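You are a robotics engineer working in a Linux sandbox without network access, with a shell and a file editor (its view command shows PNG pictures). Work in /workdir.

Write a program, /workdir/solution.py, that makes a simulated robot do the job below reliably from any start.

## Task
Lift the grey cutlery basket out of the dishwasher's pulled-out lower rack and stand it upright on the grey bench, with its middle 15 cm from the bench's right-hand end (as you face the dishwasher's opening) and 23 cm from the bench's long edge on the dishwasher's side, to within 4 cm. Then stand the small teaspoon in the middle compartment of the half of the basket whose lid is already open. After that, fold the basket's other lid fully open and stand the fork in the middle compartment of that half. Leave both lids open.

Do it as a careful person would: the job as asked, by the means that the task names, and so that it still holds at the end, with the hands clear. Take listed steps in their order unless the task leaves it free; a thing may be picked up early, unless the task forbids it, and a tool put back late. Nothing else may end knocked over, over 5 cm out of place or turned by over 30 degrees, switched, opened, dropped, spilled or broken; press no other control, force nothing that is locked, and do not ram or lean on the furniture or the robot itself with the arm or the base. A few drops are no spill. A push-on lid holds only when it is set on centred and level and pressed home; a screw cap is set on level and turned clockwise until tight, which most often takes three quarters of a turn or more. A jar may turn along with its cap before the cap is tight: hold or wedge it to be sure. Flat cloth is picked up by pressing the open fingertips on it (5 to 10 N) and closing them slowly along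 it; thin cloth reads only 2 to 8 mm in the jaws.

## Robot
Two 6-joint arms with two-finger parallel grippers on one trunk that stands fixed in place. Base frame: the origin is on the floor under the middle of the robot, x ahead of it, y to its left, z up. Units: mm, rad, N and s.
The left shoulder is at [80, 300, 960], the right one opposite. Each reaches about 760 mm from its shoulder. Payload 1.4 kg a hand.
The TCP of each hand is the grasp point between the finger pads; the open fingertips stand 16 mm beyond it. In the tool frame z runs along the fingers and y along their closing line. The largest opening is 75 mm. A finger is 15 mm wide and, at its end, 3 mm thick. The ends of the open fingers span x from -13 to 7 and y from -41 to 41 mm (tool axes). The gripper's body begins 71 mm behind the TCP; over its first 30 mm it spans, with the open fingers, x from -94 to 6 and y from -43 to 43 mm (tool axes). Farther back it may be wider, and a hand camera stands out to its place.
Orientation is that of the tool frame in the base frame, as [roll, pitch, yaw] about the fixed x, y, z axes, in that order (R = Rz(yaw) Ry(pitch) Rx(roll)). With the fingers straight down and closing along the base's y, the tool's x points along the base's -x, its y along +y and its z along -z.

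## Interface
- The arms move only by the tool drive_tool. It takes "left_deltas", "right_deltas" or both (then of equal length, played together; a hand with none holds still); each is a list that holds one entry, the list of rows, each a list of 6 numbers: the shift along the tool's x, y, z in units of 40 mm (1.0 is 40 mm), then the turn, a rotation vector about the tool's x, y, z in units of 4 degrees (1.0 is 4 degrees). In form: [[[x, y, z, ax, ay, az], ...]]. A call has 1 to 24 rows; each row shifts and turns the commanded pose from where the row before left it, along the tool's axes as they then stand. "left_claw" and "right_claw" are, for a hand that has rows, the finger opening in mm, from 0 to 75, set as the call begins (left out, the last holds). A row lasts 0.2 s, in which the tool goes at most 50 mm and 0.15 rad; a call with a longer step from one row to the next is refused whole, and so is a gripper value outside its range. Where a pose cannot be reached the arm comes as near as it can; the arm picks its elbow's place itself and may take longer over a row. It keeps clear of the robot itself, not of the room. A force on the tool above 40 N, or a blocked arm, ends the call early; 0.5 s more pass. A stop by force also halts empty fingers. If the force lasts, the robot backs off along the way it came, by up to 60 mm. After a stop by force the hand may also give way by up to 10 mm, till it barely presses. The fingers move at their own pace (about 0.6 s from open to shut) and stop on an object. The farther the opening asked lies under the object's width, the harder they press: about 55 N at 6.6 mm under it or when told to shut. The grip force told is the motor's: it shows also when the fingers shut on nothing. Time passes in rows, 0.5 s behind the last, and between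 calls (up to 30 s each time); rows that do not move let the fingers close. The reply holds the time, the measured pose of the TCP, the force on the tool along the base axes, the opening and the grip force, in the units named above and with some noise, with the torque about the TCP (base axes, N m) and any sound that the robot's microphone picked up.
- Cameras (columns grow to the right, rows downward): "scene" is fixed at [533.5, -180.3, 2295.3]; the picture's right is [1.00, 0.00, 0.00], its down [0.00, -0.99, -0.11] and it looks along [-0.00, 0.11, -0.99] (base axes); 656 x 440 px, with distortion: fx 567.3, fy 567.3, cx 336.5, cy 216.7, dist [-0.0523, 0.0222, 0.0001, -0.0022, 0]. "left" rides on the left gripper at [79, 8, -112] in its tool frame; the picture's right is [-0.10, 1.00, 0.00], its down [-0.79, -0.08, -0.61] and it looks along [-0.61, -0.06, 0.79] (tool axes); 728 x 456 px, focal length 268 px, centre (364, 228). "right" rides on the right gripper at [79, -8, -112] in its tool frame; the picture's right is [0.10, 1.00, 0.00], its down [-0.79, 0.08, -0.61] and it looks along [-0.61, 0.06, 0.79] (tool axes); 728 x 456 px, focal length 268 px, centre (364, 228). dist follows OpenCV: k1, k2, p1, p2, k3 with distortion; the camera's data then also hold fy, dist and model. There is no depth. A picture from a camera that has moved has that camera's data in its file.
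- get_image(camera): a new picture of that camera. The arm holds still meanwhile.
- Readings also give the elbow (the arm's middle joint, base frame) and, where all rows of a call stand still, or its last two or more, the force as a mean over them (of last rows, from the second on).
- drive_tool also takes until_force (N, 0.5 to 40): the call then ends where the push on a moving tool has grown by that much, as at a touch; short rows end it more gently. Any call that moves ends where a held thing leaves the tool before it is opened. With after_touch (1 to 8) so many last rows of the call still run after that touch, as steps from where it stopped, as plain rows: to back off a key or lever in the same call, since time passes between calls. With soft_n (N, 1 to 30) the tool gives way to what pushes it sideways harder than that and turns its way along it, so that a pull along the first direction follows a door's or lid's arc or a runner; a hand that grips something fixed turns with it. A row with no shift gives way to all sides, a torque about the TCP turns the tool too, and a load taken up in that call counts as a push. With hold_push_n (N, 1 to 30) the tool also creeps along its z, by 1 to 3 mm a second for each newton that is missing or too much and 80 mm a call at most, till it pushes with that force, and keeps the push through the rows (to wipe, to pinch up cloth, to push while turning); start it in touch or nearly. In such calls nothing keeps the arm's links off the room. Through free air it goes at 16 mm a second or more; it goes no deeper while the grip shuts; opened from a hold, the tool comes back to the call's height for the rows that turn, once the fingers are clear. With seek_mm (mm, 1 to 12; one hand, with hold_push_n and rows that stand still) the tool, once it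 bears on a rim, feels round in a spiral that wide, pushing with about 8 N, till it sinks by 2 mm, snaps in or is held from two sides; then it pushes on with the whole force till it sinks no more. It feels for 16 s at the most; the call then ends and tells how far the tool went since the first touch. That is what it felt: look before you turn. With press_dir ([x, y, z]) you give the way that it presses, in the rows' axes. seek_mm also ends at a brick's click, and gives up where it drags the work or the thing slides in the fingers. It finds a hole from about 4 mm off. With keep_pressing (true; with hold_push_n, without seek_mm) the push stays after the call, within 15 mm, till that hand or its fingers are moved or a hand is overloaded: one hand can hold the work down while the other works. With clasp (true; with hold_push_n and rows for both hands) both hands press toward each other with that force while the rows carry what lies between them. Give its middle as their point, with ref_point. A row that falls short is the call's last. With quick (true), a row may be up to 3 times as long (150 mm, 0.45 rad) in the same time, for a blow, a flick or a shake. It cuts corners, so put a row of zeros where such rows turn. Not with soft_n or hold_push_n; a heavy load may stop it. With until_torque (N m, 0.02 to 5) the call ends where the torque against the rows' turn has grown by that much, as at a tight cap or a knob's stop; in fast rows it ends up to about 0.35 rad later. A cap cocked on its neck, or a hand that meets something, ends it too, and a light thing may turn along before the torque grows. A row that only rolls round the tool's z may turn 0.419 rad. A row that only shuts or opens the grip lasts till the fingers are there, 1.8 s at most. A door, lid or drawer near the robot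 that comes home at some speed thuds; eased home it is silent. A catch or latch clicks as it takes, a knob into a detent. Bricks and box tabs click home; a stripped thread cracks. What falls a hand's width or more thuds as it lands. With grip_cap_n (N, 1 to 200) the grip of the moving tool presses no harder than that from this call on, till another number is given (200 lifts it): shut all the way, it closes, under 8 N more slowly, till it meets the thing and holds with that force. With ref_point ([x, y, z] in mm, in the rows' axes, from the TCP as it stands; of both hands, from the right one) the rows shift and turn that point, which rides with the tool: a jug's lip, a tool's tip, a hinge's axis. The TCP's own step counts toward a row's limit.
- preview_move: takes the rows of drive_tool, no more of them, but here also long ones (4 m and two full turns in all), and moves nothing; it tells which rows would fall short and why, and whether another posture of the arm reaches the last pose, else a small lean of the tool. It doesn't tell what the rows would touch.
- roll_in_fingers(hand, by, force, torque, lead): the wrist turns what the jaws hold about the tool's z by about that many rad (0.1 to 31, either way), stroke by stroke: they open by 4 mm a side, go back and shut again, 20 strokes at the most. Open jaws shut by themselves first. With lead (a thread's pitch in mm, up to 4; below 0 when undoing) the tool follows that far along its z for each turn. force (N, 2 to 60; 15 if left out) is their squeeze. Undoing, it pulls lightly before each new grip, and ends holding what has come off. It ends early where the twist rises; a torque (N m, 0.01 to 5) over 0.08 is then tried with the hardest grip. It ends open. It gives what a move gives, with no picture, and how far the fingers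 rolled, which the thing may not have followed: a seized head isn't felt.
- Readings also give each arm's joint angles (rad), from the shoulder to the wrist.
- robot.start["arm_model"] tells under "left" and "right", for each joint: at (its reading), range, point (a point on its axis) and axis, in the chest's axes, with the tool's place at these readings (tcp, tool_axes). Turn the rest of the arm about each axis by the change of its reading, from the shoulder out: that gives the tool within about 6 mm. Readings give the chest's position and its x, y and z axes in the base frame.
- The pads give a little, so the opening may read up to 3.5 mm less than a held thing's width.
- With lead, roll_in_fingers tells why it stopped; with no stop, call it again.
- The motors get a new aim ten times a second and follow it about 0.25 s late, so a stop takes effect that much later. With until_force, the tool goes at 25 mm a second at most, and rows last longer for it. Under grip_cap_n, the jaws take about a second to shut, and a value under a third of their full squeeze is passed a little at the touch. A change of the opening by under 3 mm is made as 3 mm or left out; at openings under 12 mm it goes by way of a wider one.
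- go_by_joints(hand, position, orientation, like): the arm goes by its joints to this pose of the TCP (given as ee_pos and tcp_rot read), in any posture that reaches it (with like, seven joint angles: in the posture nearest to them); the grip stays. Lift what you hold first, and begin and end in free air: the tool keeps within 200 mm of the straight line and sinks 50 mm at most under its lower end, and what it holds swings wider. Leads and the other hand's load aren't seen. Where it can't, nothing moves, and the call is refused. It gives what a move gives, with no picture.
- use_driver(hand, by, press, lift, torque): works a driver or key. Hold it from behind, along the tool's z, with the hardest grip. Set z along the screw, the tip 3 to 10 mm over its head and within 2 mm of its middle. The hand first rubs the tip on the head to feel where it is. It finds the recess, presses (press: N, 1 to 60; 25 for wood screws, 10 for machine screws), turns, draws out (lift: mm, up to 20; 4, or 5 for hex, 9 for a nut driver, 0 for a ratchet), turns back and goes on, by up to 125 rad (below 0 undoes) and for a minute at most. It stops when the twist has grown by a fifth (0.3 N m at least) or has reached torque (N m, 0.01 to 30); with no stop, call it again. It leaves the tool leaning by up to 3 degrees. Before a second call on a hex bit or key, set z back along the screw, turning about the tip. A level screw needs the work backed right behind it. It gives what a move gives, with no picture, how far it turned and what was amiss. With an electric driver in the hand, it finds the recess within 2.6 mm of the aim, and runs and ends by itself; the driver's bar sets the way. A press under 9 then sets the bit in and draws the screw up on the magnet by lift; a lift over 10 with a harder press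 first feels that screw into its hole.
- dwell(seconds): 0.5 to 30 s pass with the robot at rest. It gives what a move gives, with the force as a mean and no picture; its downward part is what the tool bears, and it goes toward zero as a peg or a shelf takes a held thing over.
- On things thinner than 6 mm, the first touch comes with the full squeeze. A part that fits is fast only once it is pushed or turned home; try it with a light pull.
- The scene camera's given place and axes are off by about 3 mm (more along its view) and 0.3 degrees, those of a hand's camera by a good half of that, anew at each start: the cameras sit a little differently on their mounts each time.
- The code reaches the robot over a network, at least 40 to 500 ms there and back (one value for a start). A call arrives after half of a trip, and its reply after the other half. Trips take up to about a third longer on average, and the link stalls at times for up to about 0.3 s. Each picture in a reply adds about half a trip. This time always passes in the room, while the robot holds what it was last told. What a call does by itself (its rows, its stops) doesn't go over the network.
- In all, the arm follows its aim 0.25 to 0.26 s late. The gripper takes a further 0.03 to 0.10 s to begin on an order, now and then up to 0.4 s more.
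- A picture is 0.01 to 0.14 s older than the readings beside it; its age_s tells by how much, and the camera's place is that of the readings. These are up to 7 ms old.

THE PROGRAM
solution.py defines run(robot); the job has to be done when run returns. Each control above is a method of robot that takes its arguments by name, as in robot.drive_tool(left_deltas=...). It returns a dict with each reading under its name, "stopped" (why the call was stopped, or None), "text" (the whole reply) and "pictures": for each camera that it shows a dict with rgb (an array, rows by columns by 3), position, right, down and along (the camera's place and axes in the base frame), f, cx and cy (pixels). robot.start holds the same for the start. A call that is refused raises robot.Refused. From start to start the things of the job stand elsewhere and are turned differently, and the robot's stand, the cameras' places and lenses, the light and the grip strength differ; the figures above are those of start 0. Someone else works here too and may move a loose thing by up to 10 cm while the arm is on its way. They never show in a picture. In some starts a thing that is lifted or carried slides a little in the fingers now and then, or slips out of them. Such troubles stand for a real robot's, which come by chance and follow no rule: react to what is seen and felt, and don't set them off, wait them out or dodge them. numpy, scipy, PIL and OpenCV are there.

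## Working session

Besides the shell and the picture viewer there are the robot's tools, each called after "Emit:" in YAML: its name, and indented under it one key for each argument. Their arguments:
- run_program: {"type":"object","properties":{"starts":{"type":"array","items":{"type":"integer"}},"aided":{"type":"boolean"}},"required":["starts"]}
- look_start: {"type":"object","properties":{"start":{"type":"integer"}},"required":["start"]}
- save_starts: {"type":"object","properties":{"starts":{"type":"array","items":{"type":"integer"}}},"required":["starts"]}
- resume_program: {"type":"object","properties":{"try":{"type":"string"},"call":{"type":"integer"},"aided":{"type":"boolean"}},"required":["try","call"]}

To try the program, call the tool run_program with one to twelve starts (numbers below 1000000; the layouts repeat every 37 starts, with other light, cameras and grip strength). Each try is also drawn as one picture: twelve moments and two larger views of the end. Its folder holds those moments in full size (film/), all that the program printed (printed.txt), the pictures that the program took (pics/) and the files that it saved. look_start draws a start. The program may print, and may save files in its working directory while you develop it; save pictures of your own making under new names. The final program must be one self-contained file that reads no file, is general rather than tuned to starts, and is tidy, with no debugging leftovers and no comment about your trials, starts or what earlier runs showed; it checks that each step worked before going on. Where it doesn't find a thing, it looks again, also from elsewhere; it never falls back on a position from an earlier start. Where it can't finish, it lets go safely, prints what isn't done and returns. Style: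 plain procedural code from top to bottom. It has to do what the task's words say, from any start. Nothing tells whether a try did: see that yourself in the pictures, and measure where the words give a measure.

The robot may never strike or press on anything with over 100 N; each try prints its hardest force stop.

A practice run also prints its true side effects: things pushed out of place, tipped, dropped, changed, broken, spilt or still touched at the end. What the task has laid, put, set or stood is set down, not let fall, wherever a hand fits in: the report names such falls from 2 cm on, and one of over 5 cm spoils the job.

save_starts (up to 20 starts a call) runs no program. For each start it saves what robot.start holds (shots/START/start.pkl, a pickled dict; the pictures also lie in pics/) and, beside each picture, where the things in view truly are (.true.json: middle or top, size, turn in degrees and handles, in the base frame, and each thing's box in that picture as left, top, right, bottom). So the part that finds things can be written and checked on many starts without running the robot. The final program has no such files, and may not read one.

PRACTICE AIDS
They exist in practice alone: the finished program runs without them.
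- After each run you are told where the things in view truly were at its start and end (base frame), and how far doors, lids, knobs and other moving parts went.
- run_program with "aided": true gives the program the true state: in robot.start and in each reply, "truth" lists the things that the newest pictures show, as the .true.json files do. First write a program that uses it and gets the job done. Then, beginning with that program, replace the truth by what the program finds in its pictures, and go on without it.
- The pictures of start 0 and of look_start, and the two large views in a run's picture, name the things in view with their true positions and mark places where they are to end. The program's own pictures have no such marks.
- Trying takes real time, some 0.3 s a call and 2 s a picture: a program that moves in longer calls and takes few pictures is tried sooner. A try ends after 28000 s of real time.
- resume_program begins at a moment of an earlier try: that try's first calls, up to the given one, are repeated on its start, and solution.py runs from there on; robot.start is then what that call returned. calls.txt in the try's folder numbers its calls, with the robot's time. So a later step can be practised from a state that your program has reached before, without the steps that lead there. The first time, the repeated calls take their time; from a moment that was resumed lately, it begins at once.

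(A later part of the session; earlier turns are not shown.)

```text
relay fork 31.37248992919922 left [291.5 235.  710. ] 124.70000000000003 [-0.6  0.  -0.8] 0.0
fork seen [241.2 152.5 705.7] 90.44644236118812
fork tracked [243.2 153.8 706.2] 90.7836936242035 0.4424470901641755
221 touch l t 400.4 p [246.3 107.1 728.2] err [ 2.5 -2.1  8.5] [-1.5 -0.3  0. ] F [-2.0, 4.6, 14.2] open 49.8
sits [-48.3  -3.7  21.8] [-44.6   0.   15.5] 9.0
in hand 0.55 [ 9.4 -0.2 -0.4] [-0.2 -0.   0.1]
basket off by [ 2.6 17.8 -0.1]
fork options 14r64/-56 13r64/-72 13r56/-56 13r56/-72 12r74/-56 10r56/-72u 10r56/-56u 10r48/-56u 10r48/-72u 10r64/-56u 9r64/-72u [29.1 30.  21.6 19.4 13.6 19.9 15.2 30.  22.3 -4.5  5.3]
fork seen [308.  227.8 722.7] 123.73063733753912
fork tracked [307.7 231.5 721.9] 122.03557220535349 0.30697049330087345
264 touch r t 461.1 p [350.7 170.  738.8] err [ 2.6  3.2 20.2] [ 0.9 -0.2 -0.2] F [-1.9, -3.3, 5.3] open 49.6
sits [-73.8  -5.6  16.9] [-76.3   0.   18.8] 9.8
in hand 0.65 [-1.9  2.1 -0.1] [0.  0.  1.1]
basket seen [ 5.8 -5.  -7. ] [ 74.7 -65.4  23. ]
in hand 0.49 [-4.8 -0.4 -0.3] [ 0.  -0.  -0.1]
basket seen [ 0.2  0.8 -1.9] [  79.2 -101.    24. ]
standing 13.46636962890625 [ 56.3  -1.8 174.2] 0
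basket seen [-1.6  0.8 -0.8] [  68.3 -108.6   24. ]
280 foot [ 59.1  -3.  131. ] r t 483.8 p [ 326.  -145.5  999.9] err [-0.7 -0.2 -1. ] [-0.1  0.   0.1] F [-0.9, -0.6, -0.6] open 9.8
283 foot [58.1 -0.8 97.9] r t 487.1 p [ 326.6 -145.5  966.8] err [-0.2 -0.2  0.9] [-0.  -0.5  0.3] F [-0.2, 0.6, -2.1] open 9.8
284 foot [59.4 -0.9 59.2] r t 488.8 p [ 326.3 -146.1  928.1] err [-0.5 -0.8  2.2] [-0.2 -0.4  0.4] F [-0.1, 0.9, 1.7] open 9.8
285 foot [58.7  1.2 23.8] r t 490.2 p [ 328.5 -146.1  892.6] err [ 1.7 -0.8  1.8] [-0.2 -0.3  0.4] F [1.0, 0.3, 1.5] open 9.8
289 touch [54.1  5.4 12.7] 26 r t 493.7 p [ 330.3 -144.5  881.5] err [3.6 0.8 6.6] [ 0.4 -1.4  0.7] F [0.1, 0.6, 4.4] open 9.8
basket off by [ 2.1 17.9 -0. ]
basket seen [ 5.2 -2.8 -7. ] [ 76.7 -55.9  24. ]
lid 1 87.25 0.40650532
basket off by [ 2.2 18.  -0. ]
basket seen [-1.9  0.4 -0.7] [ 81.5 -19.8  24. ]
lid -1 89.5 0.7491696
basket off by [ 2.1 18.  -0. ]
Done.

start 1079: the program ran to its end; ended at 429 s after 237 calls; force stops 0; side effects: none; picture: runs/041_start1079/film.png
truly, at the start (base frame, mm): cutlery basket middle [696.0, -286.0, 946.0], turned 165.0 degrees; loading bench top [1000.0, 35.0, 710.0], turned -180.0 degrees; teaspoon middle [407.0, 204.0, 717.0], turned 101.0 degrees; basket middle left well top [734.0, -296.0, 840.0], turned 165.0 degrees; right basket lid middle [649.0, -274.0, 965.0], turned to -0.0 degrees (shut 0.0, open 86.0); fork middle [243.0, 157.0, 721.0], turned 91.0 degrees; steel dishwasher lower rack middle [710.0, -342.0, 880.0], slid to 525.0 (shut 0.0, open 525.0); left basket lid middle [710.0, -290.0, 1001.0], turned to 86.0 degrees (shut 0.0, open 86.0); steel dishwasher door middle [717.0, -316.0, 764.0], turned to 90.0 degrees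 (shut 0.0, open 90.0)
truly, at the end (base frame, mm): cutlery basket middle [331.0, -102.0, 819.0], turned -103.0 degrees; loading bench top [1000.0, 35.0, 710.0], turned -180.0 degrees; teaspoon middle [328.0, -62.0, 777.0], turned 30.0 degrees; basket middle left well top [340.0, -64.0, 713.0], turned -103.0 degrees; right basket lid middle [328.0, -117.0, 874.0], turned to 86.0 degrees (shut 0.0, open 86.0); fork middle [323.0, -137.0, 810.0], turned -101.0 degrees; basket middle right well top [323.0, -140.0, 713.0], turned -103.0 degrees; left basket lid middle [334.0, -88.0, 874.0], turned to 86.0 degrees (shut 0.0, open 86.0)
truly, parts that move: right basket lid turns from 0 (shut) to 86 (open) degrees: -0 at the start, -0 to 86 on the way, 86 at the end; steel dishwasher lower rack slides from 0 (shut) to 525 (open) mm: 525 at the start, 525 to 525 on the way, 525 at the end; left basket lid turns from 0 (shut) to 86 (open) degrees: 86 at the start, 80.4 to 86 on the way, 86 at the end; steel dishwasher door turns from 0 (shut) to 90 (open) degrees: 90 at the start, 90 to 90 on the way, 90 at the end; steel dishwasher tablet cover slides from 0 (shut) to 66 (open) mm: 66 at the start, 66 to 66 on the way, 66 at the end; steel dishwasher cover release key slides from 0 (shut) to 2 (open) mm: -0 at the start, -0 to -0 on the way, -0 at the end
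7.7 -152.9  -41.3  -42.7  -48.9  -43.6  -45.1  -47.4]
relay fork 36.0 left [289.4 228.4 710. ] 124.80000000000003 [-0.4  0.  -0.9] 0.0
fork seen [244.1 151.8 708.6] 90.49934674659876
fork tracked [242.4 153.8 709.1] 90.54123553268015 0.3986154468374554
160 touch l t 299.4 p [241.6 108.  728. ] err [-1.2  0.5  4.8] [-0.   0.4  0.7] F [-2.3, 2.9, 11.3] open 49.7
sits [-47.4  -1.1  18.9] [-46.3   0.   16.1] 9.0
in hand 0.58 [ 5.8  2.  -0. ] [-0.5 -0.2  0.4]
Setback: the left arm was stopped in row 5 (left hand): the held thing left the tool; the commanded pose is now the measured one
   at call 164 t 304.8 ['stand_piece', 'lay_down', 'travel', 'drive']
find fork [289.3 181.8 710. ] [('fork', np.float64(0.24), array([289., 188.]))]
find fork [289.1 188.2 707.5] [('fork', np.float64(0.33), array([291., 188.]))]
basket off by [-2.7  4.7  0.1]
fork options 14r64/-72 13r74/-56 13r56/-56 13r64/-56 13r56/-72 10r48/-72u 10r64/-56u 10r64/-72u 10r56/-56u 10r48/-56u 10r56/-72u [ -0.   17.8  -1.   11.6 -12.7 -17.2   6.   -5.6  -0.8  -5.6 -12.5]
fork seen [294.2 191.2 723.7] 120.07303827055463
fork tracked [298.7 191.5 721.2] 119.12198352072794 0.31247153188701193
195 touch r t 367.4 p [325.3 142.9 737.7] err [-1.4  1.7 20.4] [ 1.1  1.4 -0.3] F [-5.6, -9.0, 9.4] open 49.5
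sits [-54.   -5.8  16.6] [-57.5   0.   18.1] 9.4
in hand 0.39 [ 1.   0.4 -0.2] [ 0.  -0.   0.5]
basket seen [ 2.8  2.3 -4.5] [  56.4 -105.    23. ]
in hand 0.53 [-3.4 -0.3 -0.4] [0.2 0.1 0.4]
basket seen [-2.7 11.7 -3.5] [ 66.1 -13.   20. ]
standing 13.50250244140625 [ 59.5   1.6 158.7] 0
basket seen [ 0.5 -3.5 -0.4] [ 65.4 -68.5  24. ]
212 foot [ 57.9   1.1 133.1] r t 389.9 p [ 322.4 -159.1  988.4] err [ 0.7 -0.1  1. ] [ 0.  -0.2  0.1] F [-2.7, 3.3, -2.0] open 9.4
217 foot [58.5 -0.  96.6] r t 394.7 p [ 321.8 -159.1  951.9] err [ 0.  -0.1 -0.5] [-0.1  0.1 -0.2] F [-3.5, 2.4, -1.4] open 9.4
218 foot [58.8 -0.8 56.9] r t 396.1 p [ 320.7 -159.2  912.2] err [-1.1 -0.2 -0.2] [-0.1  0.1 -0. ] F [0.0, -0.2, 1.9] open 9.4
219 foot [58.5  0.5 21. ] r t 397.5 p [ 322.2 -159.4  876.3] err [ 0.5 -0.3 -1.1] [-0.   0.2 -0.2] F [-0.3, -1.2, 1.9] open 9.4
224 touch [51.4  2.5  9.2] 26 r t 401.5 p [ 322.7 -156.5  864.5] err [1.  2.5 7.1] [ 1.3 -0.9  0.6] F [0.4, -1.1, 5.6] open 9.4
basket off by [-2.8  5.   0.1]
basket seen [ 4.3  2.1 -4.6] [ 79.5 -33.   24. ]
lid 1 86.5 0.50714433
basket off by [-2.7  4.9  0.1]
basket seen [ 2.8  4.2 -0.3] [ 75.4 100.1  24. ]
lid -1 89.5 0.82571644
basket off by [-3.   4.9  0.1]
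Done.

start 1083: the program ran to its end; ended at 493 s after 263 calls; force stops 0; side effects: none; picture: runs/041_start1083/film.png
truly, at the start (base frame, mm): cutlery basket middle [696.0, -236.0, 946.0], turned 165.0 degrees; loading bench top [1000.0, 85.0, 710.0], turned -180.0 degrees; teaspoon middle [532.0, 216.0, 717.0], turned -155.0 degrees; right basket lid middle [649.0, -224.0, 965.0], turned to -0.0 degrees (shut 0.0, open 86.0); fork middle [263.0, 296.0, 721.0], turned -104.0 degrees; steel dishwasher lower rack middle [710.0, -292.0, 880.0], slid to 525.0 (shut 0.0, open 525.0); left basket lid middle [710.0, -240.0, 1001.0], turned to 86.0 degrees (shut 0.0, open 86.0); steel dishwasher door middle [717.0, -266.0, 764.0], turned to 90.0 degrees (shut 0.0, open 90.0)
truly, at the end (base frame, mm): cutlery basket middle [333.0, -42.0, 819.0], turned -104.0 degrees; loading bench top [1000.0, 85.0, 710.0], turned -180.0 degrees; teaspoon middle [331.0, -1.0, 777.0], turned 30.0 degrees; basket middle left well top [342.0, -4.0, 713.0], turned -104.0 degrees; right basket lid middle [329.0, -56.0, 874.0], turned to 86.0 degrees (shut 0.0, open 86.0); fork middle [321.0, -79.0, 809.0], turned -87.0 degrees; left basket lid middle [336.0, -28.0, 874.0], turned to 86.0 degrees (shut 0.0, open 86.0)
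truly, parts that move: right basket lid turns from 0 (shut) to 86 (open) degrees: -0 at the start, -0 to 86 on the way, 86 at the end; steel dishwasher lower rack slides from 0 (shut) to 525 (open) mm: 525 at the start, 525 to 525 on the way, 525 at the end; left basket lid turns from 0 (shut) to 86 (open) degrees: 86 at the start, 85.9 to 86 on the way, 86 at the end; steel dishwasher door turns from 0 (shut) to 90 (open) degrees: 90 at the start, 90 to 90 on the way, 90 at the end; steel dishwasher tablet cover slides from 0 (shut) to 66 (open) mm: 66 at the start, 66 to 66 on the way, 66 at the end; steel dishwasher cover release key slides from 0 (shut) to 2 (open) mm: -0 at the start, -0 to -0 on the way, -0 at the end
9 right [-55.6   1.9 -12.5]
152 swept r t 292.1 p [318.5 -73.8 917.3] err [-0.6  0.4 -0.8] [ 0.2  0.  -0. ] F [-3.4, -3.9, 5.1] open 0.0
basket off by [0.3 9.2 0.1]
basket seen [ 1.7 -0.3  3.6] [ 66.2 -18.1  23. ]
lid 1 88.0 0.6197541
basket off by [0.7 9.1 0.1]
fork options 14r64/-56 13r64/-72 13r56/-72 13r56/-56 13r74/-56 10r56/-56u 10r48/-72u 10r64/-56u 9r48/-56u [-255.2 -255.2 -255.2 -255.2 -255.2 -255.2 -255.2 -255.2 -255.2]
relay fork 21.255130767822266 left [404.7 183.3 710. ] -0.2000000000000003 [-0.1  0.  -1. ] 0.0
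fork seen [257.2 299.2 708.2] -104.2301758704857
fork tracked [262.5 295.1 707.4] -104.42955035927072 0.47417465994019936
176 touch l t 345.2 p [275.1 350.8 722. ] err [-1.5  0.8  7.4] [ 1.2  0.2 -0.3] F [-5.4, -2.3, 19.0] open 49.5
sits [-58.3   1.5  14.4] [-56.7   0.   17.2] 9.5
in hand 0.0 [-0.  0.  0.] [0. 0. 0.]
basket off by [0.5 9.1 0.1]
fork options 14r64/-56 13r64/-72 13r56/-72 13r56/-56 13r74/-56 10r56/-56u 10r56/-72u 10r64/-56u 10r48/-72u 9r48/-56u [ 20.   11.2   4.5  20.5  16.1  17.4   1.4 -70.7  -5.2  10.8]
fork seen [400.1 191.3 713.8] 0.34783747061581327
fork tracked [398.9 190.8 716.1] -0.7558953311920819 0.2297111428134878
222 touch r t 417.4 p [338.3 193.3 729.1] err [-0.3  1.7 12.3] [ 0.5 -0.2 -0.1] F [-1.0, -7.4, 5.1] open 50.0
sits [-59.2   4.   13.9] [-60.3   0.   18.8] 9.5
in hand 0.62 [ 4.9 -1.6  0. ] [ 0.2  0.1 -0. ]
basket seen [1.1 0.4 2.7] [ 80.9 -31.4  23. ]
in hand 0.63 [ 0.9  0.4 -0.1] [-0.1 -0.  -0. ]
basket seen [-1.5 -3.1 -1. ] [ 74.2 -80.9  24. ]
standing 13.243988990783691 [ 60.4   9.5 170.4] 0
basket seen [-1.   0.6 -1.2] [ 70.4 -75.9  24. ]
238 foot [ 58.2  -0.7 131.3] r t 442.7 p [ 324.5 -104.3 1006.4] err [-1.2 -0.1 -0.7] [ 0.  -0.3 -0.1] F [3.1, -1.2, 2.0] open 9.5
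239 foot [58.1  0.9 96.5] r t 444.3 p [ 325.6 -104.5  971.7] err [-0.1 -0.3 -0.4] [-0.  -0.4 -0.2] F [1.1, -0.6, 2.0] open 9.5
240 foot [57.7  1.2 57. ] r t 446.1 p [ 325.1 -104.   932.1] err [-0.6  0.2  0. ] [-0.  -0.6 -0.2] F [-0.7, -0.3, 1.4] open 9.5
241 foot [57.8  0.9 22.8] r t 447.6 p [ 324.7 -104.1  898. ] err [-0.9  0.1  0.9] [-0.  -0.5 -0.2] F [-0.6, -0.3, 1.7] open 9.5
248 touch [53.6  1.8 -0.3] 26 r t 454.3 p [ 325.5 -102.5  874.8] err [-0.2  1.7  5.7] [ 0.8 -0.9  0.1] F [-0.7, -1.0, 4.5] open 9.5
basket off by [1.  9.3 0.1]
basket seen [0.5 2.9 2.2] [ 81.1 -35.1  24. ]
lid 1 85.0 0.53386027
basket off by [0.6 9.3 0.1]
basket seen [ 0.4 -0.3  1. ] [ 82.  -12.6  24. ]
lid -1 89.5 0.73652005
basket off by [0.6 9.2 0.1]
Done.

start 1090: the program ran to its end; ended at 1026 s after 423 calls; force stops 0; side effects: none; picture: runs/041_start1090/film.png
truly, at the start (base frame, mm): cutlery basket middle [696.0, -236.0, 946.0], turned 165.0 degrees; loading bench top [1000.0, 85.0, 710.0], turned -180.0 degrees; teaspoon middle [413.0, 182.0, 717.0], turned -103.0 degrees; basket middle left well top [734.0, -246.0, 840.0], turned 165.0 degrees; right basket lid middle [649.0, -224.0, 965.0], turned to -0.0 degrees (shut 0.0, open 86.0); fork middle [229.0, 208.0, 721.0], turned -56.0 degrees; basket middle right well top [659.0, -226.0, 840.0], turned 165.0 degrees; steel dishwasher lower rack middle [710.0, -292.0, 880.0], slid to 525.0 (shut 0.0, open 525.0); left basket lid middle [710.0, -240.0, 1001.0], turned to 86.0 degrees (shut 0.0, open 86.0); steel dishwasher door middle [717.0, -266.0, 764.0], turned to 90.0 degrees (shut 0.0, open 90.0)
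truly, at the end (base frame, mm): cutlery basket middle [332.0, -37.0, 819.0], turned -105.0 degrees; loading bench top [1000.0, 85.0, 710.0], turned -180.0 degrees; teaspoon middle [340.0, 2.0, 769.0], turned 39.0 degrees; right basket lid middle [328.0, -51.0, 874.0], turned to 85.7 degrees (shut 0.0, open 86.0); fork middle [281.0, 278.0, 721.0], turned 119.0 degrees; basket middle right well top [322.0, -74.0, 713.0], turned -105.0 degrees; left basket lid middle [336.0, -22.0, 874.0], turned to 85.9 degrees (shut 0.0, open 86.0)
truly, parts that move: right basket lid turns from 0 (shut) to 86 (open) degrees: -0 at the start, -0 to 86 on the way, 85.7 at the end; steel dishwasher lower rack slides from 0 (shut) to 525 (open) mm: 525 at the start, 525 to 525 on the way, 525 at the end; left basket lid turns from 0 (shut) to 86 (open) degrees: 86 at the start, 83.4 to 86 on the way, 85.9 at the end; steel dishwasher door turns from 0 (shut) to 90 (open) degrees: 90 at the start, 90 to 90 on the way, 90 at the end; steel dishwasher tablet cover slides from 0 (shut) to 66 (open) mm: 66 at the start, 66 to 66 on the way, 66 at the end; steel dishwasher cover release key slides from 0 (shut) to 2 (open) mm: -0 at the start, -0 to -0 on the way, -0 at the end
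touch 1.1 r t 924.7 p [353.3 -35.  936.4] err [ 1.6 -0.   9.2] [ 0.3 -0.3  0. ] F [8.0, 5.8, 4.5] open 18.4
basket off by [ 0.  16.2 -0.1]
basket seen [-1.2  1.8  8.6] [ 82.9 -67.3  22. ]
lid 1 81.25 0.42812163
basket off by [ 0.  16.3 -0.1]
fork options 14r56/-72 14r56/-56 14r64/-72 14r64/-56 11r74/-56 10r48/-72u 10r56/-56u 10r48/-56u 9r56/-72u [-255.2 -255.2 -255.2 -255.2 -255.2 -255.2 -255.2 -255.2 -255.2]
relay fork 10.494241165779556 left [280.7 272.6 710. ] 119.99999999999999 [-0.4  0.  -0.9] 0.0
fork seen [246.8 246.1 709.3] -47.5620939017157
fork tracked [249.2 255.2 710.6] -47.96711858806969 0.4232947285511806
401 touch l t 987.0 p [235.4 270.8 732.3] err [0.1 0.2 5. ] [ 0.   0.4 -0.1] F [-1.7, -0.6, 6.1] open 49.9
sits [-20.3   2.3  21.4] [-20.7   0.   18.8] 7.7
in hand 0.66 [0.4 0.1 0.2] [0.  0.  0.5]
Setback: 'too many pictures'
   at call 423 t 1026.1 ['stand_piece', 'place_basket', 'find_basket', 'look_from_above', 'scene_picture', 'call']
Traceback (most recent call last):
  File "solution.py", line 1851, in run
    try: _run(_Spy(robot))
         ~~~~^^^^^^^^^^^^^
  File "solution.py", line 1818, in run
    while steps and attempt(*steps[0][1:]):
                    ~~~~~~~^^^^^^^^^^^^^^^
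  File "solution.py", line 1799, in attempt
    _note(trouble)  #D
    ~~~~~^^^^^^^^^
  File "solution.py", line 1848, in _note
    if not isinstance(trouble, (Setback, WORLD['robot'].Refused)) or _SEEN.count(_SEEN[-1]) >= 5: raise trouble
                                                                                                  ^^^^^^^^^^^^^
  File "solution.py", line 1795, in attempt
    step(*args)
    ~~~~^^^^^^^
  File "solution.py", line 1740, in stand_piece
    place_basket()
    ~~~~~~~~~~~~^^
  File "solution.py", line 1394, in place_basket
    find_basket()
    ~~~~~~~~~~~^^
  File "solution.py", line 1075, in find_basket
    if spot_basket(look_from_above()):
                   ~~~~~~~~~~~~~~~^^
  File "solution.py", line 1034, in look_from_above
    return scene_picture()
  File "solution.py", line 1025, in scene_picture
    cam = camera_of(WORLD['robot'].get_image(camera='scene'), 'scene')
                    ~~~~~~~~~~~~~~~~~~~~~~~~^^^^^^^^^^^^^^^^
  File "solution.py", line 1833, in call
    if name == 'get_image' and sum(e['call'] == name for e in _LOG) > 80: raise KeyError('too many pictures')
                                                                          ^^^^^^^^^^^^^^^^^^^^^^^^^^^^^^^^^^^
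KeyError: 'too many pictures'

start 59: the program ran to its end; ended at 760 s after 431 calls; force stops 0; side effects: none; picture: runs/041_start59/film.png
truly, at the start (base frame, mm): cutlery basket middle [361.0, -695.0, 946.0], turned 120.0 degrees; loading bench top [803.0, -682.0, 710.0], turned 135.0 degrees; teaspoon middle [562.0, -62.0, 717.0], turned 178.0 degrees; basket middle left well top [380.0, -728.0, 840.0], turned 120.0 degrees; right basket lid middle [336.0, -653.0, 965.0], turned to -0.0 degrees (shut 0.0, open 86.0); fork middle [373.0, -83.0, 721.0], turned 131.0 degrees; left basket lid middle [368.0, -707.0, 1001.0], turned to 86.0 degrees (shut 0.0, open 86.0); steel dishwasher lower rack middle [331.0, -744.0, 880.0], slid to 525.0 (shut 0.0, open 525.0); steel dishwasher door middle [354.0, -731.0, 764.0], turned to 90.0 degrees (shut 0.0, open 90.0); steel dishwasher tablet cover middle [552.0, -584.0, 814.0], slid to 66.0 (shut 0.0, open 66.0)
truly, at the end (base frame, mm): cutlery basket middle [243.0, -273.0, 819.0], turned 0.0 degrees; loading bench top [803.0, -682.0, 710.0], turned 135.0 degrees; teaspoon middle [204.0, -264.0, 779.0], turned -106.0 degrees; right basket lid middle [258.0, -273.0, 874.0], turned to 86.0 degrees (shut 0.0, open 86.0); fork middle [285.0, -289.0, 800.0], turned 63.0 degrees; basket middle right well top [282.0, -273.0, 713.0], turned 0.0 degrees; left basket lid middle [229.0, -273.0, 874.0], turned to 86.0 degrees (shut 0.0, open 86.0)
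truly, parts that move: right basket lid turns from 0 (shut) to 86 (open) degrees: -0 at the start, -0 to 86 on the way, 86 at the end; left basket lid turns from 0 (shut) to 86 (open) degrees: 86 at the start, 84.9 to 86 on the way, 86 at the end; steel dishwasher lower rack slides from 0 (shut) to 525 (open) mm: 525 at the start, 525 to 525 on the way, 525 at the end; steel dishwasher door turns from 0 (shut) to 90 (open) degrees: 90 at the start, 90 to 90 on the way, 90 at the end; steel dishwasher tablet cover slides from 0 (shut) to 66 (open) mm: 66 at the start, 66 to 66 on the way, 66 at the end; steel dishwasher cover release key slides from 0 (shut) to 2 (open) mm: -0 at the start, -0 to -0 on the way, -0 at the end

in hand 0.34 [ 5.4  0.1 -0.6] [-0.4  0.1  0.4]
basket off by [ 8.1 33.5  0. ]
fork options 14l56/-56 13l64/-56 11l74/-56 [18.6 30.  30. ]
fork seen [382.1 -39.4 705.7] -133.98260560145195
fork tracked [379.8 -36.  706.6] -134.9371296249878 0.25739970920705746
359 touch l t 626.9 p [426.5   5.  722.2] err [ 4.2 -1.7 10.8] [-0.9 -0.6  0.2] F [-8.5, 3.2, 4.5] open 50.2
sits [-61.3   4.2  15.7] [-60.3   0.   18.8] 9.1
in hand 0.59 [ 1.3 -1.6 -0.1] [0.2 0.1 0.1]
basket seen [-12.2  -1.7   9.4] [  71.5 -102.2   22. ]
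in hand 0.51 [-0.3  0.5 -0.8] [-0.  -0.  -0.2]
standing 14.143218994140625 [ 59.1  27.7 164.1] 0
basket seen [ 9.1  5.5 -5.6] [74.1  5.5 18. ]
376 foot [ 52.8   3.7 130.9] l t 652.5 p [ 300.2 -244.3 1004.3] err [ 0.3  0.5 -1.2] [ 0.  -0.1 -0. ] F [0.3, -0.7, -2.1] open 9.1
378 foot [52.1  3.5 96.5] l t 654.8 p [ 300.1 -245.   969.9] err [ 0.2 -0.1 -0.6] [0.1 0.2 0.3] F [0.5, -1.8, 0.2] open 9.1
379 foot [52.   3.  62.7] l t 656.3 p [ 299.4 -244.7  935.9] err [-0.5  0.2  5.4] [-0.3 -0.1  0.2] F [-0.3, -0.1, 1.5] open 9.1
380 foot [52.8  1.9 28.2] l t 657.8 p [ 300.2 -246.   901.4] err [ 0.3 -1.1  5.9] [-0.3 -0.1  0.3] F [2.0, -1.1, 1.6] open 9.1
390 touch [55.3 -2.3 -2.7] 26 l t 666.4 p [ 301.8 -248.1  870.2] err [ 1.9 -3.2 14.6] [-1.2 -0.4  0.2] F [-0.3, 0.7, 3.8] open 9.1
basket off by [ 8.  33.1  0. ]
basket seen [-10.4  -2.8   7.8] [91.6 -1.8 22. ]
lid 1 2.5 0.16666093
Setback: the lid is not to be seen clearly
   at call 398 t 685.9 ['check_the_end', 'open_lid', 'measure_lid']
basket off by [ 8. 33.  0.]
basket seen [-5.2  0.6  3.9] [87.4 88.1 20. ]
lid 1 86.5 0.53558725
basket off by [ 8.1 33.1  0. ]
basket seen [-5.9  1.   0.5] [  86.  -133.1   24. ]
lid -1 31.750000000000004 0.10105513
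Setback: the lid is not to be seen clearly
   at call 409 t 710.8 ['check_the_end', 'open_lid', 'measure_lid']
basket off by [ 8.  33.1  0. ]
basket seen [-9.7 -0.8  8.1] [ 87.9 -49.4  21. ]
lid 1 1.75 0.0830914
Setback: the lid is not to be seen clearly
   at call 415 t 721.6 ['check_the_end', 'open_lid', 'measure_lid']
basket off by [ 8.1 33.3  0. ]
basket seen [-5.9  1.9  7.2] [93.  24.8 24. ]
lid 1 2.5 0.096750185
Setback: the lid is not to be seen clearly
   at call 421 t 735.9 ['check_the_end', 'open_lid', 'measure_lid']
basket off by [ 8.  32.9  0. ]
basket seen [-3.4  2.6 -0.3] [94.2 61.1 23. ]
lid 1 88.75 0.52439
basket off by [ 8.1 33.   0. ]
basket seen [  1.2  -0.4 -13.9] [ 68.6 -78.8  22. ]
lid -1 86.5 0.54426306
basket off by [ 8. 33.  0.]
Done.

start 60: the program ran to its end; ended at 938 s after 529 calls; force stops 0; side effects: none; picture: runs/041_start60/film.png
truly, at the start (base frame, mm): cutlery basket middle [361.0, -695.0, 946.0], turned 120.0 degrees; loading bench top [803.0, -682.0, 710.0], turned 135.0 degrees; teaspoon middle [547.0, -156.0, 717.0], turned -123.0 degrees; right basket lid middle [336.0, -653.0, 965.0], turned to -0.0 degrees (shut 0.0, open 86.0); fork middle [419.0, 12.0, 721.0], turned 76.0 degrees; left basket lid middle [368.0, -707.0, 1001.0], turned to 86.0 degrees (shut 0.0, open 86.0); steel dishwasher lower rack middle [331.0, -744.0, 880.0], slid to 525.0 (shut 0.0, open 525.0); steel dishwasher door middle [354.0, -731.0, 764.0], turned to 90.0 degrees (shut 0.0, open 90.0); steel dishwasher tablet cover middle [552.0, -584.0, 814.0], slid to 66.0 (shut 0.0, open 66.0)
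truly, at the end (base frame, mm): cutlery basket middle [246.0, -279.0, 819.0], turned 0.0 degrees; loading bench top [803.0, -682.0, 710.0], turned 135.0 degrees; teaspoon middle [208.0, -264.0, 781.0], turned -93.0 degrees; basket middle left well top [207.0, -279.0, 713.0], turned 0.0 degrees; right basket lid middle [261.0, -278.0, 874.0], turned to 86.0 degrees (shut 0.0, open 86.0); fork middle [310.0, -252.0, 808.0], turned -111.0 degrees; basket middle right well top [285.0, -278.0, 713.0], turned 0.0 degrees; left basket lid middle [232.0, -279.0, 874.0], turned to 86.0 degrees (shut 0.0, open 86.0); steel dishwasher lower rack middle [331.0, -744.0, 880.0], slid to 525.0 (shut 0.0, open 525.0)
truly, parts that move: right basket lid turns from 0 (shut) to 86 (open) degrees: -0 at the start, -0 to 86 on the way, 86 at the end; left basket lid turns from 0 (shut) to 86 (open) degrees: 86 at the start, 85.8 to 86 on the way, 86 at the end; steel dishwasher lower rack slides from 0 (shut) to 525 (open) mm: 525 at the start, 525 to 525 on the way, 525 at the end; steel dishwasher door turns from 0 (shut) to 90 (open) degrees: 90 at the start, 90 to 90 on the way, 90 at the end; steel dishwasher tablet cover slides from 0 (shut) to 66 (open) mm: 66 at the start, 66 to 66 on the way, 66 at the end; steel dishwasher cover release key slides from 0 (shut) to 2 (open) mm: -0 at the start, -0 to -0 on the way, -0 at the end
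2] F [2.3, -3.1, 2.7] open 9.6
506 foot [52.1  3.1 56.2] l t 890.9 p [ 316.3 -241.3  928. ] err [ 0.5 -1.1 -0.8] [ 0.1  0.2 -0.2] F [1.1, 0.3, 2.2] open 9.6
507 foot [51.3  4.  20.9] l t 892.3 p [ 315.8 -240.6  892.7] err [ 0.  -0.4 -1.1] [ 0.1  0.3 -0.2] F [-0.7, -0.1, 2.0] open 9.6
515 touch [52.6 -1.9  0.4] 26 l t 898.6 p [ 316.1 -243.   871.6] err [ 0.2 -2.8  9.8] [-1.2 -0.2 -0.6] F [-0.9, 1.5, 3.0] open 9.6
basket off by [15.2 29.7  0.1]
basket seen [2.7 0.6 2.8] [ 92.2 -45.3  24. ]
lid 1 1.0 0.11137227
Setback: the lid is not to be seen clearly
   at call 524 t 921.2 ['check_the_end', 'open_lid', 'measure_lid']
basket off by [15.2 29.9  0.1]
Setback: 'too many pictures'
   at call 529 t 938.1 ['check_the_end', 'open_lid', 'measure_lid', 'measure_basket', 'look_from', 'look', 'call']
Traceback (most recent call last):
  File "solution.py", line 1851, in run
    try: _run(_Spy(robot))
         ~~~~^^^^^^^^^^^^^
  File "solution.py", line 1818, in run
    while steps and attempt(*steps[0][1:]):
                    ~~~~~~~^^^^^^^^^^^^^^^
  File "solution.py", line 1799, in attempt
    _note(trouble)  #D
    ~~~~~^^^^^^^^^
  File "solution.py", line 1848, in _note
    if not isinstance(trouble, (Setback, WORLD['robot'].Refused)) or _SEEN.count(_SEEN[-1]) >= 5: raise trouble
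                                                                                                  ^^^^^^^^^^^^^
  File "solution.py", line 1795, in attempt
    step(*args)
    ~~~~^^^^^^^
  File "solution.py", line 1774, in check_the_end
    open_lid(half)
    ~~~~~~~~^^^^^^
  File "solution.py", line 1446, in open_lid
    if measure_lid(hand, way[-1], half) > LID_OPEN - 7 * DEG:
       ~~~~~~~~~~~^^^^^^^^^^^^^^^^^^^^^
  File "solution.py", line 1123, in measure_lid
    cam = measure_basket(hand, pose, half)
  File "solution.py", line 1116, in measure_basket
    cam = look_from(hand, apply(WORLD['basket'], eye), apply(WORLD['basket'], points), joints_to_reach(hand, pose))
  File "solution.py", line 1021, in look_from
    return look(hand)
  File "solution.py", line 987, in look
    cam = camera_of(WORLD['robot'].get_image(camera=hand), hand)
                    ~~~~~~~~~~~~~~~~~~~~~~~~^^^^^^^^^^^^^
  File "solution.py", line 1833, in call
    if name == 'get_image' and sum(e['call'] == name for e in _LOG) > 80: raise KeyError('too many pictures')
                                                                          ^^^^^^^^^^^^^^^^^^^^^^^^^^^^^^^^^^^
KeyError: 'too many pictures'

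start 96: the program ran to its end; ended at 723 s after 386 calls; force stops 0; side effects: none; picture: runs/041_start96/film.png
truly, at the start (base frame, mm): cutlery basket middle [361.0, -695.0, 946.0], turned 120.0 degrees; loading bench top [803.0, -682.0, 710.0], turned 135.0 degrees; teaspoon middle [562.0, -62.0, 717.0], turned 178.0 degrees; right basket lid middle [336.0, -653.0, 965.0], turned to -0.0 degrees (shut 0.0, open 86.0); fork middle [373.0, -83.0, 721.0], turned 131.0 degrees; left basket lid middle [368.0, -707.0, 1001.0], turned to 86.0 degrees (shut 0.0, open 86.0); steel dishwasher lower rack middle [331.0, -744.0, 880.0], slid to 525.0 (shut 0.0, open 525.0); steel dishwasher door middle [354.0, -731.0, 764.0], turned to 90.0 degrees (shut 0.0, open 90.0); steel dishwasher tablet cover middle [552.0, -584.0, 814.0], slid to 66.0 (shut 0.0, open 66.0)
truly, at the end (base frame, mm): cutlery basket middle [253.0, -279.0, 819.0], turned -2.0 degrees; loading bench top [803.0, -682.0, 710.0], turned 135.0 degrees; right basket lid middle [267.0, -280.0, 874.0], turned to 86.0 degrees (shut 0.0, open 86.0); fork middle [286.0, -301.0, 804.0], turned 66.0 degrees; basket middle right well top [292.0, -281.0, 713.0], turned -2.0 degrees; left basket lid middle [238.0, -279.0, 874.0], turned to 86.0 degrees (shut 0.0, open 86.0)
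truly, parts that move: right basket lid turns from 0 (shut) to 86 (open) degrees: -0 at the start, -0 to 86 on the way, 86 at the end; left basket lid turns from 0 (shut) to 86 (open) degrees: 86 at the start, 85.9 to 86 on the way, 86 at the end; steel dishwasher lower rack slides from 0 (shut) to 525 (open) mm: 525 at the start, 525 to 525 on the way, 525 at the end; steel dishwasher door turns from 0 (shut) to 90 (open) degrees: 90 at the start, 90 to 90 on the way, 90 at the end; steel dishwasher tablet cover slides from 0 (shut) to 66 (open) mm: 66 at the start, 66 to 66 on the way, 66 at the end; steel dishwasher cover release key slides from 0 (shut) to 2 (open) mm: -0 at the start, -0 to -0 on the way, -0 at the end
k tracked [ 665.4 -280.3  711.5] 165.48797453584075 0.37546694696383026
272 touch r t 512.4 p [ 680.2 -284.8  732.3] err [ 3.1 -1.4 20.2] [-0.1 -0.4 -0.5] F [-15.6, -0.3, 8.6] open 49.9
sits [-23.   -1.1  21.5] [-12.1   0.   14.6] 7.7
in hand 0.35 [ 4.2  0.9 -1. ] [-0.   0.1  0.7]
basket off by [17.8 28.3  0. ]
fork options 13l56/-56 13l64/-56 9l64/-72 9l74/-56 [30. 30. 30. 29.]
fork seen [ 450.5 -113.3  707.7] -103.95352646347882
fork tracked [ 449.8 -115.3  707.7] -104.80828782107112 0.23468832527946218
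308 touch l t 570.2 p [467.1 -56.2 722.3] err [ 1.3 -1.3  9.7] [-1.   0.1  0.1] F [-6.3, 3.2, 5.2] open 49.9
sits [-59.9   5.2  14.6] [-62.5   0.   18.9] 9.6
Setback: the left arm was stopped in row 7 (left hand): the held thing left the tool; the commanded pose is now the measured one
   at call 310 t 574.8 ['stand_piece', 'pick_up', 'glide', 'drive']
find fork [459.4 -92.5 710. ] [('fork', np.float64(0.48), array([ 465., -101.])), ('fork', np.float64(0.09), array([502.,   3.])), ('fork', np.float64(0.08), array([ 425., -211.]))]
basket off by [17.9 28.7  0. ]
fork options 13l56/-56 13l64/-56 9l64/-72 [30. 30. 30.]
fork seen [ 446.7 -105.2  705.8] -105.79591874283173
fork tracked [ 449.1 -104.1  706.3] -104.2414441887848 0.21251724568945254
337 touch l t 638.3 p [464.4 -47.1 721.4] err [ 0.4 -1.5  6.3] [-0.1 -0.2 -0.3] F [-7.6, 3.9, 5.1] open 49.9
sits [-58.1   4.5  15.3] [-60.3   0.   18.8] 9.3
in hand 0.4 [ 1.4 -2.2 -0.1] [ 0.5  0.1 -0.9]
basket seen [-13.   -2.6   5.4] [  69.8 -102.4   21. ]
in hand 0.52 [ 1.7  1.2 -0.5] [-0.1  0.   0.4]
standing 13.8365478515625 [ 55.4  31.  165.2] 0
357 foot [ 52.9  -0.1 131.6] l t 672.2 p [ 297.  -254.2 1005.1] err [ 0.2 -0.6 -0.5] [-0.2 -0.2 -0. ] F [0.2, -0.2, -0.4] open 9.3
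359 foot [50.9  1.7 97.2] l t 674.8 p [ 295.8 -253.1  970.8] err [-1.   0.5  0.2] [ 0.   0.  -0.1] F [-3.2, 3.8, -0.4] open 9.3
360 foot [50.5  2.5 58.3] l t 676.5 p [ 295.8 -253.1  932. ] err [-1.   0.4  1.5] [0.3 0.2 0. ] F [-0.1, 0.2, 1.0] open 9.3
361 foot [50.7  3.3 21.8] l t 678.0 p [ 296.3 -253.   895.6] err [-0.5  0.5 -0. ] [ 0.5  0.3 -0. ] F [0.9, 0.2, 1.2] open 9.3
370 touch [51.2  0.6 -8.3] 26 l t 687.0 p [ 296.1 -253.9  865.1] err [-0.7 -0.3  5.5] [-0.3  0.  -0.1] F [-1.7, 1.8, 3.3] open 9.3
basket off by [17.8 27.6  0. ]
basket seen [-3.7 -1.2 -0.9] [89.5 83.7 23. ]
lid 1 86.5 0.62019825
basket off by [17.9 27.8  0. ]
basket seen [  4.3  -1.2 -10.3] [ 64.9 -88.4  24. ]
lid -1 88.75 0.59251523
basket off by [17.8 27.6  0. ]
Done.

start 97: the program ran to its end; ended at 581 s after 327 calls; force stops 0; side effects: none; picture: runs/041_start97/film.png
truly, at the start (base frame, mm): cutlery basket middle [361.0, -695.0, 946.0], turned 120.0 degrees; loading bench top [803.0, -682.0, 710.0], turned 135.0 degrees; teaspoon middle [547.0, -156.0, 717.0], turned -123.0 degrees; right basket lid middle [336.0, -653.0, 965.0], turned to -0.0 degrees (shut 0.0, open 86.0); fork middle [419.0, 12.0, 721.0], turned 76.0 degrees; left basket lid middle [368.0, -707.0, 1001.0], turned to 86.0 degrees (shut 0.0, open 86.0); steel dishwasher lower rack middle [331.0, -744.0, 880.0], slid to 525.0 (shut 0.0, open 525.0); steel dishwasher door middle [354.0, -731.0, 764.0], turned to 90.0 degrees (shut 0.0, open 90.0); steel dishwasher tablet cover middle [552.0, -584.0, 814.0], slid to 66.0 (shut 0.0, open 66.0)
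truly, at the end (base frame, mm): cutlery basket middle [246.0, -280.0, 819.0], turned 0.0 degrees; loading bench top [803.0, -682.0, 710.0], turned 135.0 degrees; teaspoon middle [212.0, -267.0, 779.0], turned -135.0 degrees; right basket lid middle [261.0, -280.0, 874.0], turned to 86.0 degrees (shut 0.0, open 86.0); fork middle [306.0, -256.0, 805.0], turned -103.0 degrees; basket middle right well top [285.0, -280.0, 713.0], turned 0.0 degrees; left basket lid middle [232.0, -280.0, 874.0], turned to 86.0 degrees (shut 0.0, open 86.0)
truly, parts that move: right basket lid turns from 0 (shut) to 86 (open) degrees: -0 at the start, -0 to 86 on the way, 86 at the end; left basket lid turns from 0 (shut) to 86 (open) degrees: 86 at the start, 85.8 to 86 on the way, 86 at the end; steel dishwasher lower rack slides from 0 (shut) to 525 (open) mm: 525 at the start, 525 to 525 on the way, 525 at the end; steel dishwasher door turns from 0 (shut) to 90 (open) degrees: 90 at the start, 90 to 90 on the way, 90 at the end; steel dishwasher tablet cover slides from 0 (shut) to 66 (open) mm: 66 at the start, 66 to 66 on the way, 66 at the end; steel dishwasher cover release key slides from 0 (shut) to 2 (open) mm: -0 at the start, -0 to -0 on the way, -0 at the end
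.9
202 touch [-58.3  -5.8  23.6] 38 r t 355.5 p [ 194.2 -262.6  860.2] err [0. 0. 0.] [0. 0. 0.] F [-0.9, -0.6, 2.0] open 7.9
basket off by [12.9 26.8  0.1]
basket seen [ 0.7 -0.4  1.4] [89.6 66.3 24. ]
lid 1 1.0 0.7018422
lid plan 7.571450202405764 left [-33.3 -45.9  -5.8]
221 swept l t 391.4 p [ 274.2 -266.6  902.7] err [-2.1  0.8 -6.4] [ 0.4  0.2 -0.3] F [4.3, -4.4, -2.3] open 0.0
basket off by [11.9 26.3  0. ]
basket seen [-2.5 -1.7  5. ] [92.5 55.3 24. ]
lid 1 86.5 0.5682736
basket off by [11.8 26.6  0.1]
fork options 13l56/-56 13l64/-56 10l74/-56 9l56/-72 [-255.2 -255.2 -255.2 -255.2]
relay fork 36.0 left [423.6   8.  710. ] -125.20000000000002 [-0.1  0.  -1. ] 0.0
fork seen [415.4   7.8 712.9] 75.41361786499557
fork tracked [418.9  12.9 712.7] 76.22762722713868 0.24877377503215614
246 touch l t 447.6 p [406.6 -36.6 729.4] err [-0.2 -0.2  6.3] [0.  0.2 0. ] F [-5.5, 5.4, 5.4] open 49.5
sits [-51.7  -2.6  16.8] [-50.8   0.   16.4] 9.2
in hand 0.53 [ 3.6  0.4 -0.2] [ 0.2 -0.   1. ]
basket off by [11.6 26.3  0.1]
fork options 13l56/-56 13l64/-56 10l74/-56 9l56/-72 [26.9 30.  30.  18.2]
fork seen [422.2  12.7 710. ] -126.79749231124227
fork tracked [422.8  13.7 709.6] -126.578464816233 0.06514902607990584
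283 touch l t 507.5 p [464.5  60.3 728.8] err [ 5.8 -1.9 14.5] [-0.5 -1.2 -0.1] F [-6.1, 2.4, 4.0] open 50.0
sits [-62.1   6.6  19.1] [-60.3   0.   18.8] 9.5
in hand 0.61 [ 5.4 -1.9 -0.3] [ 0.1  0.  -1.2]
basket seen [-3.7 -1.2  7.8] [ 86.7 -63.7  22. ]
in hand 0.39 [-1.1  0.5 -0.1] [-0.2  0.  -0.8]
basket seen [ 9.5 -2.  -2. ] [93.7  4.5 17. ]
standing 12.600006103515625 [ 56.7  31.9 167.5] 0
295 foot [ 52.5   1.6 131.9] l t 529.4 p [ 303.2 -246.7 1008.8] err [-0.3  1.3 -0.4] [0.1 0.3 0.1] F [3.1, -3.6, 0.9] open 9.5
300 foot [54.   1.5 96.5] l t 534.7 p [ 304.3 -247.4  973.5] err [ 0.8  0.6 -0.7] [ 0.2  0.1 -0.1] F [5.1, -6.9, 1.8] open 9.5
301 foot [54.5 -0.5 62. ] l t 536.4 p [ 303.8 -248.   938.7] err [ 0.3 -0.   4.5] [-0.3 -0.3 -0. ] F [0.4, -0.4, 1.5] open 9.5
302 foot [54.3 -0.1 28. ] l t 537.9 p [ 303.9 -248.2  904.8] err [ 0.4 -0.2  5.6] [-0.2 -0.2 -0.1] F [-1.5, 1.9, 1.5] open 9.5
311 touch [55.4 -4.8 -0.7] 26 l t 546.2 p [ 304.3 -249.8  875.4] err [ 0.8 -1.7 12.2] [-1.4 -0.6 -0.4] F [0.0, 0.7, 2.9] open 9.5
basket off by [11.7 27.1  0.1]
basket seen [ 2.4 -2.2  4.9] [84.9 42.4 24. ]
lid 1 86.5 0.7499461
basket off by [11.9 26.7  0.1]
basket seen [-5.1 -0.4  3.1] [ 74.  -66.7  24. ]
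lid -1 88.0 0.59776807
basket off by [11.6 27.1  0.1]
Done.

start 133: the program ran to its end; ended at 771 s after 450 calls; force stops 0; side effects: none; picture: runs/041_start133/film.png
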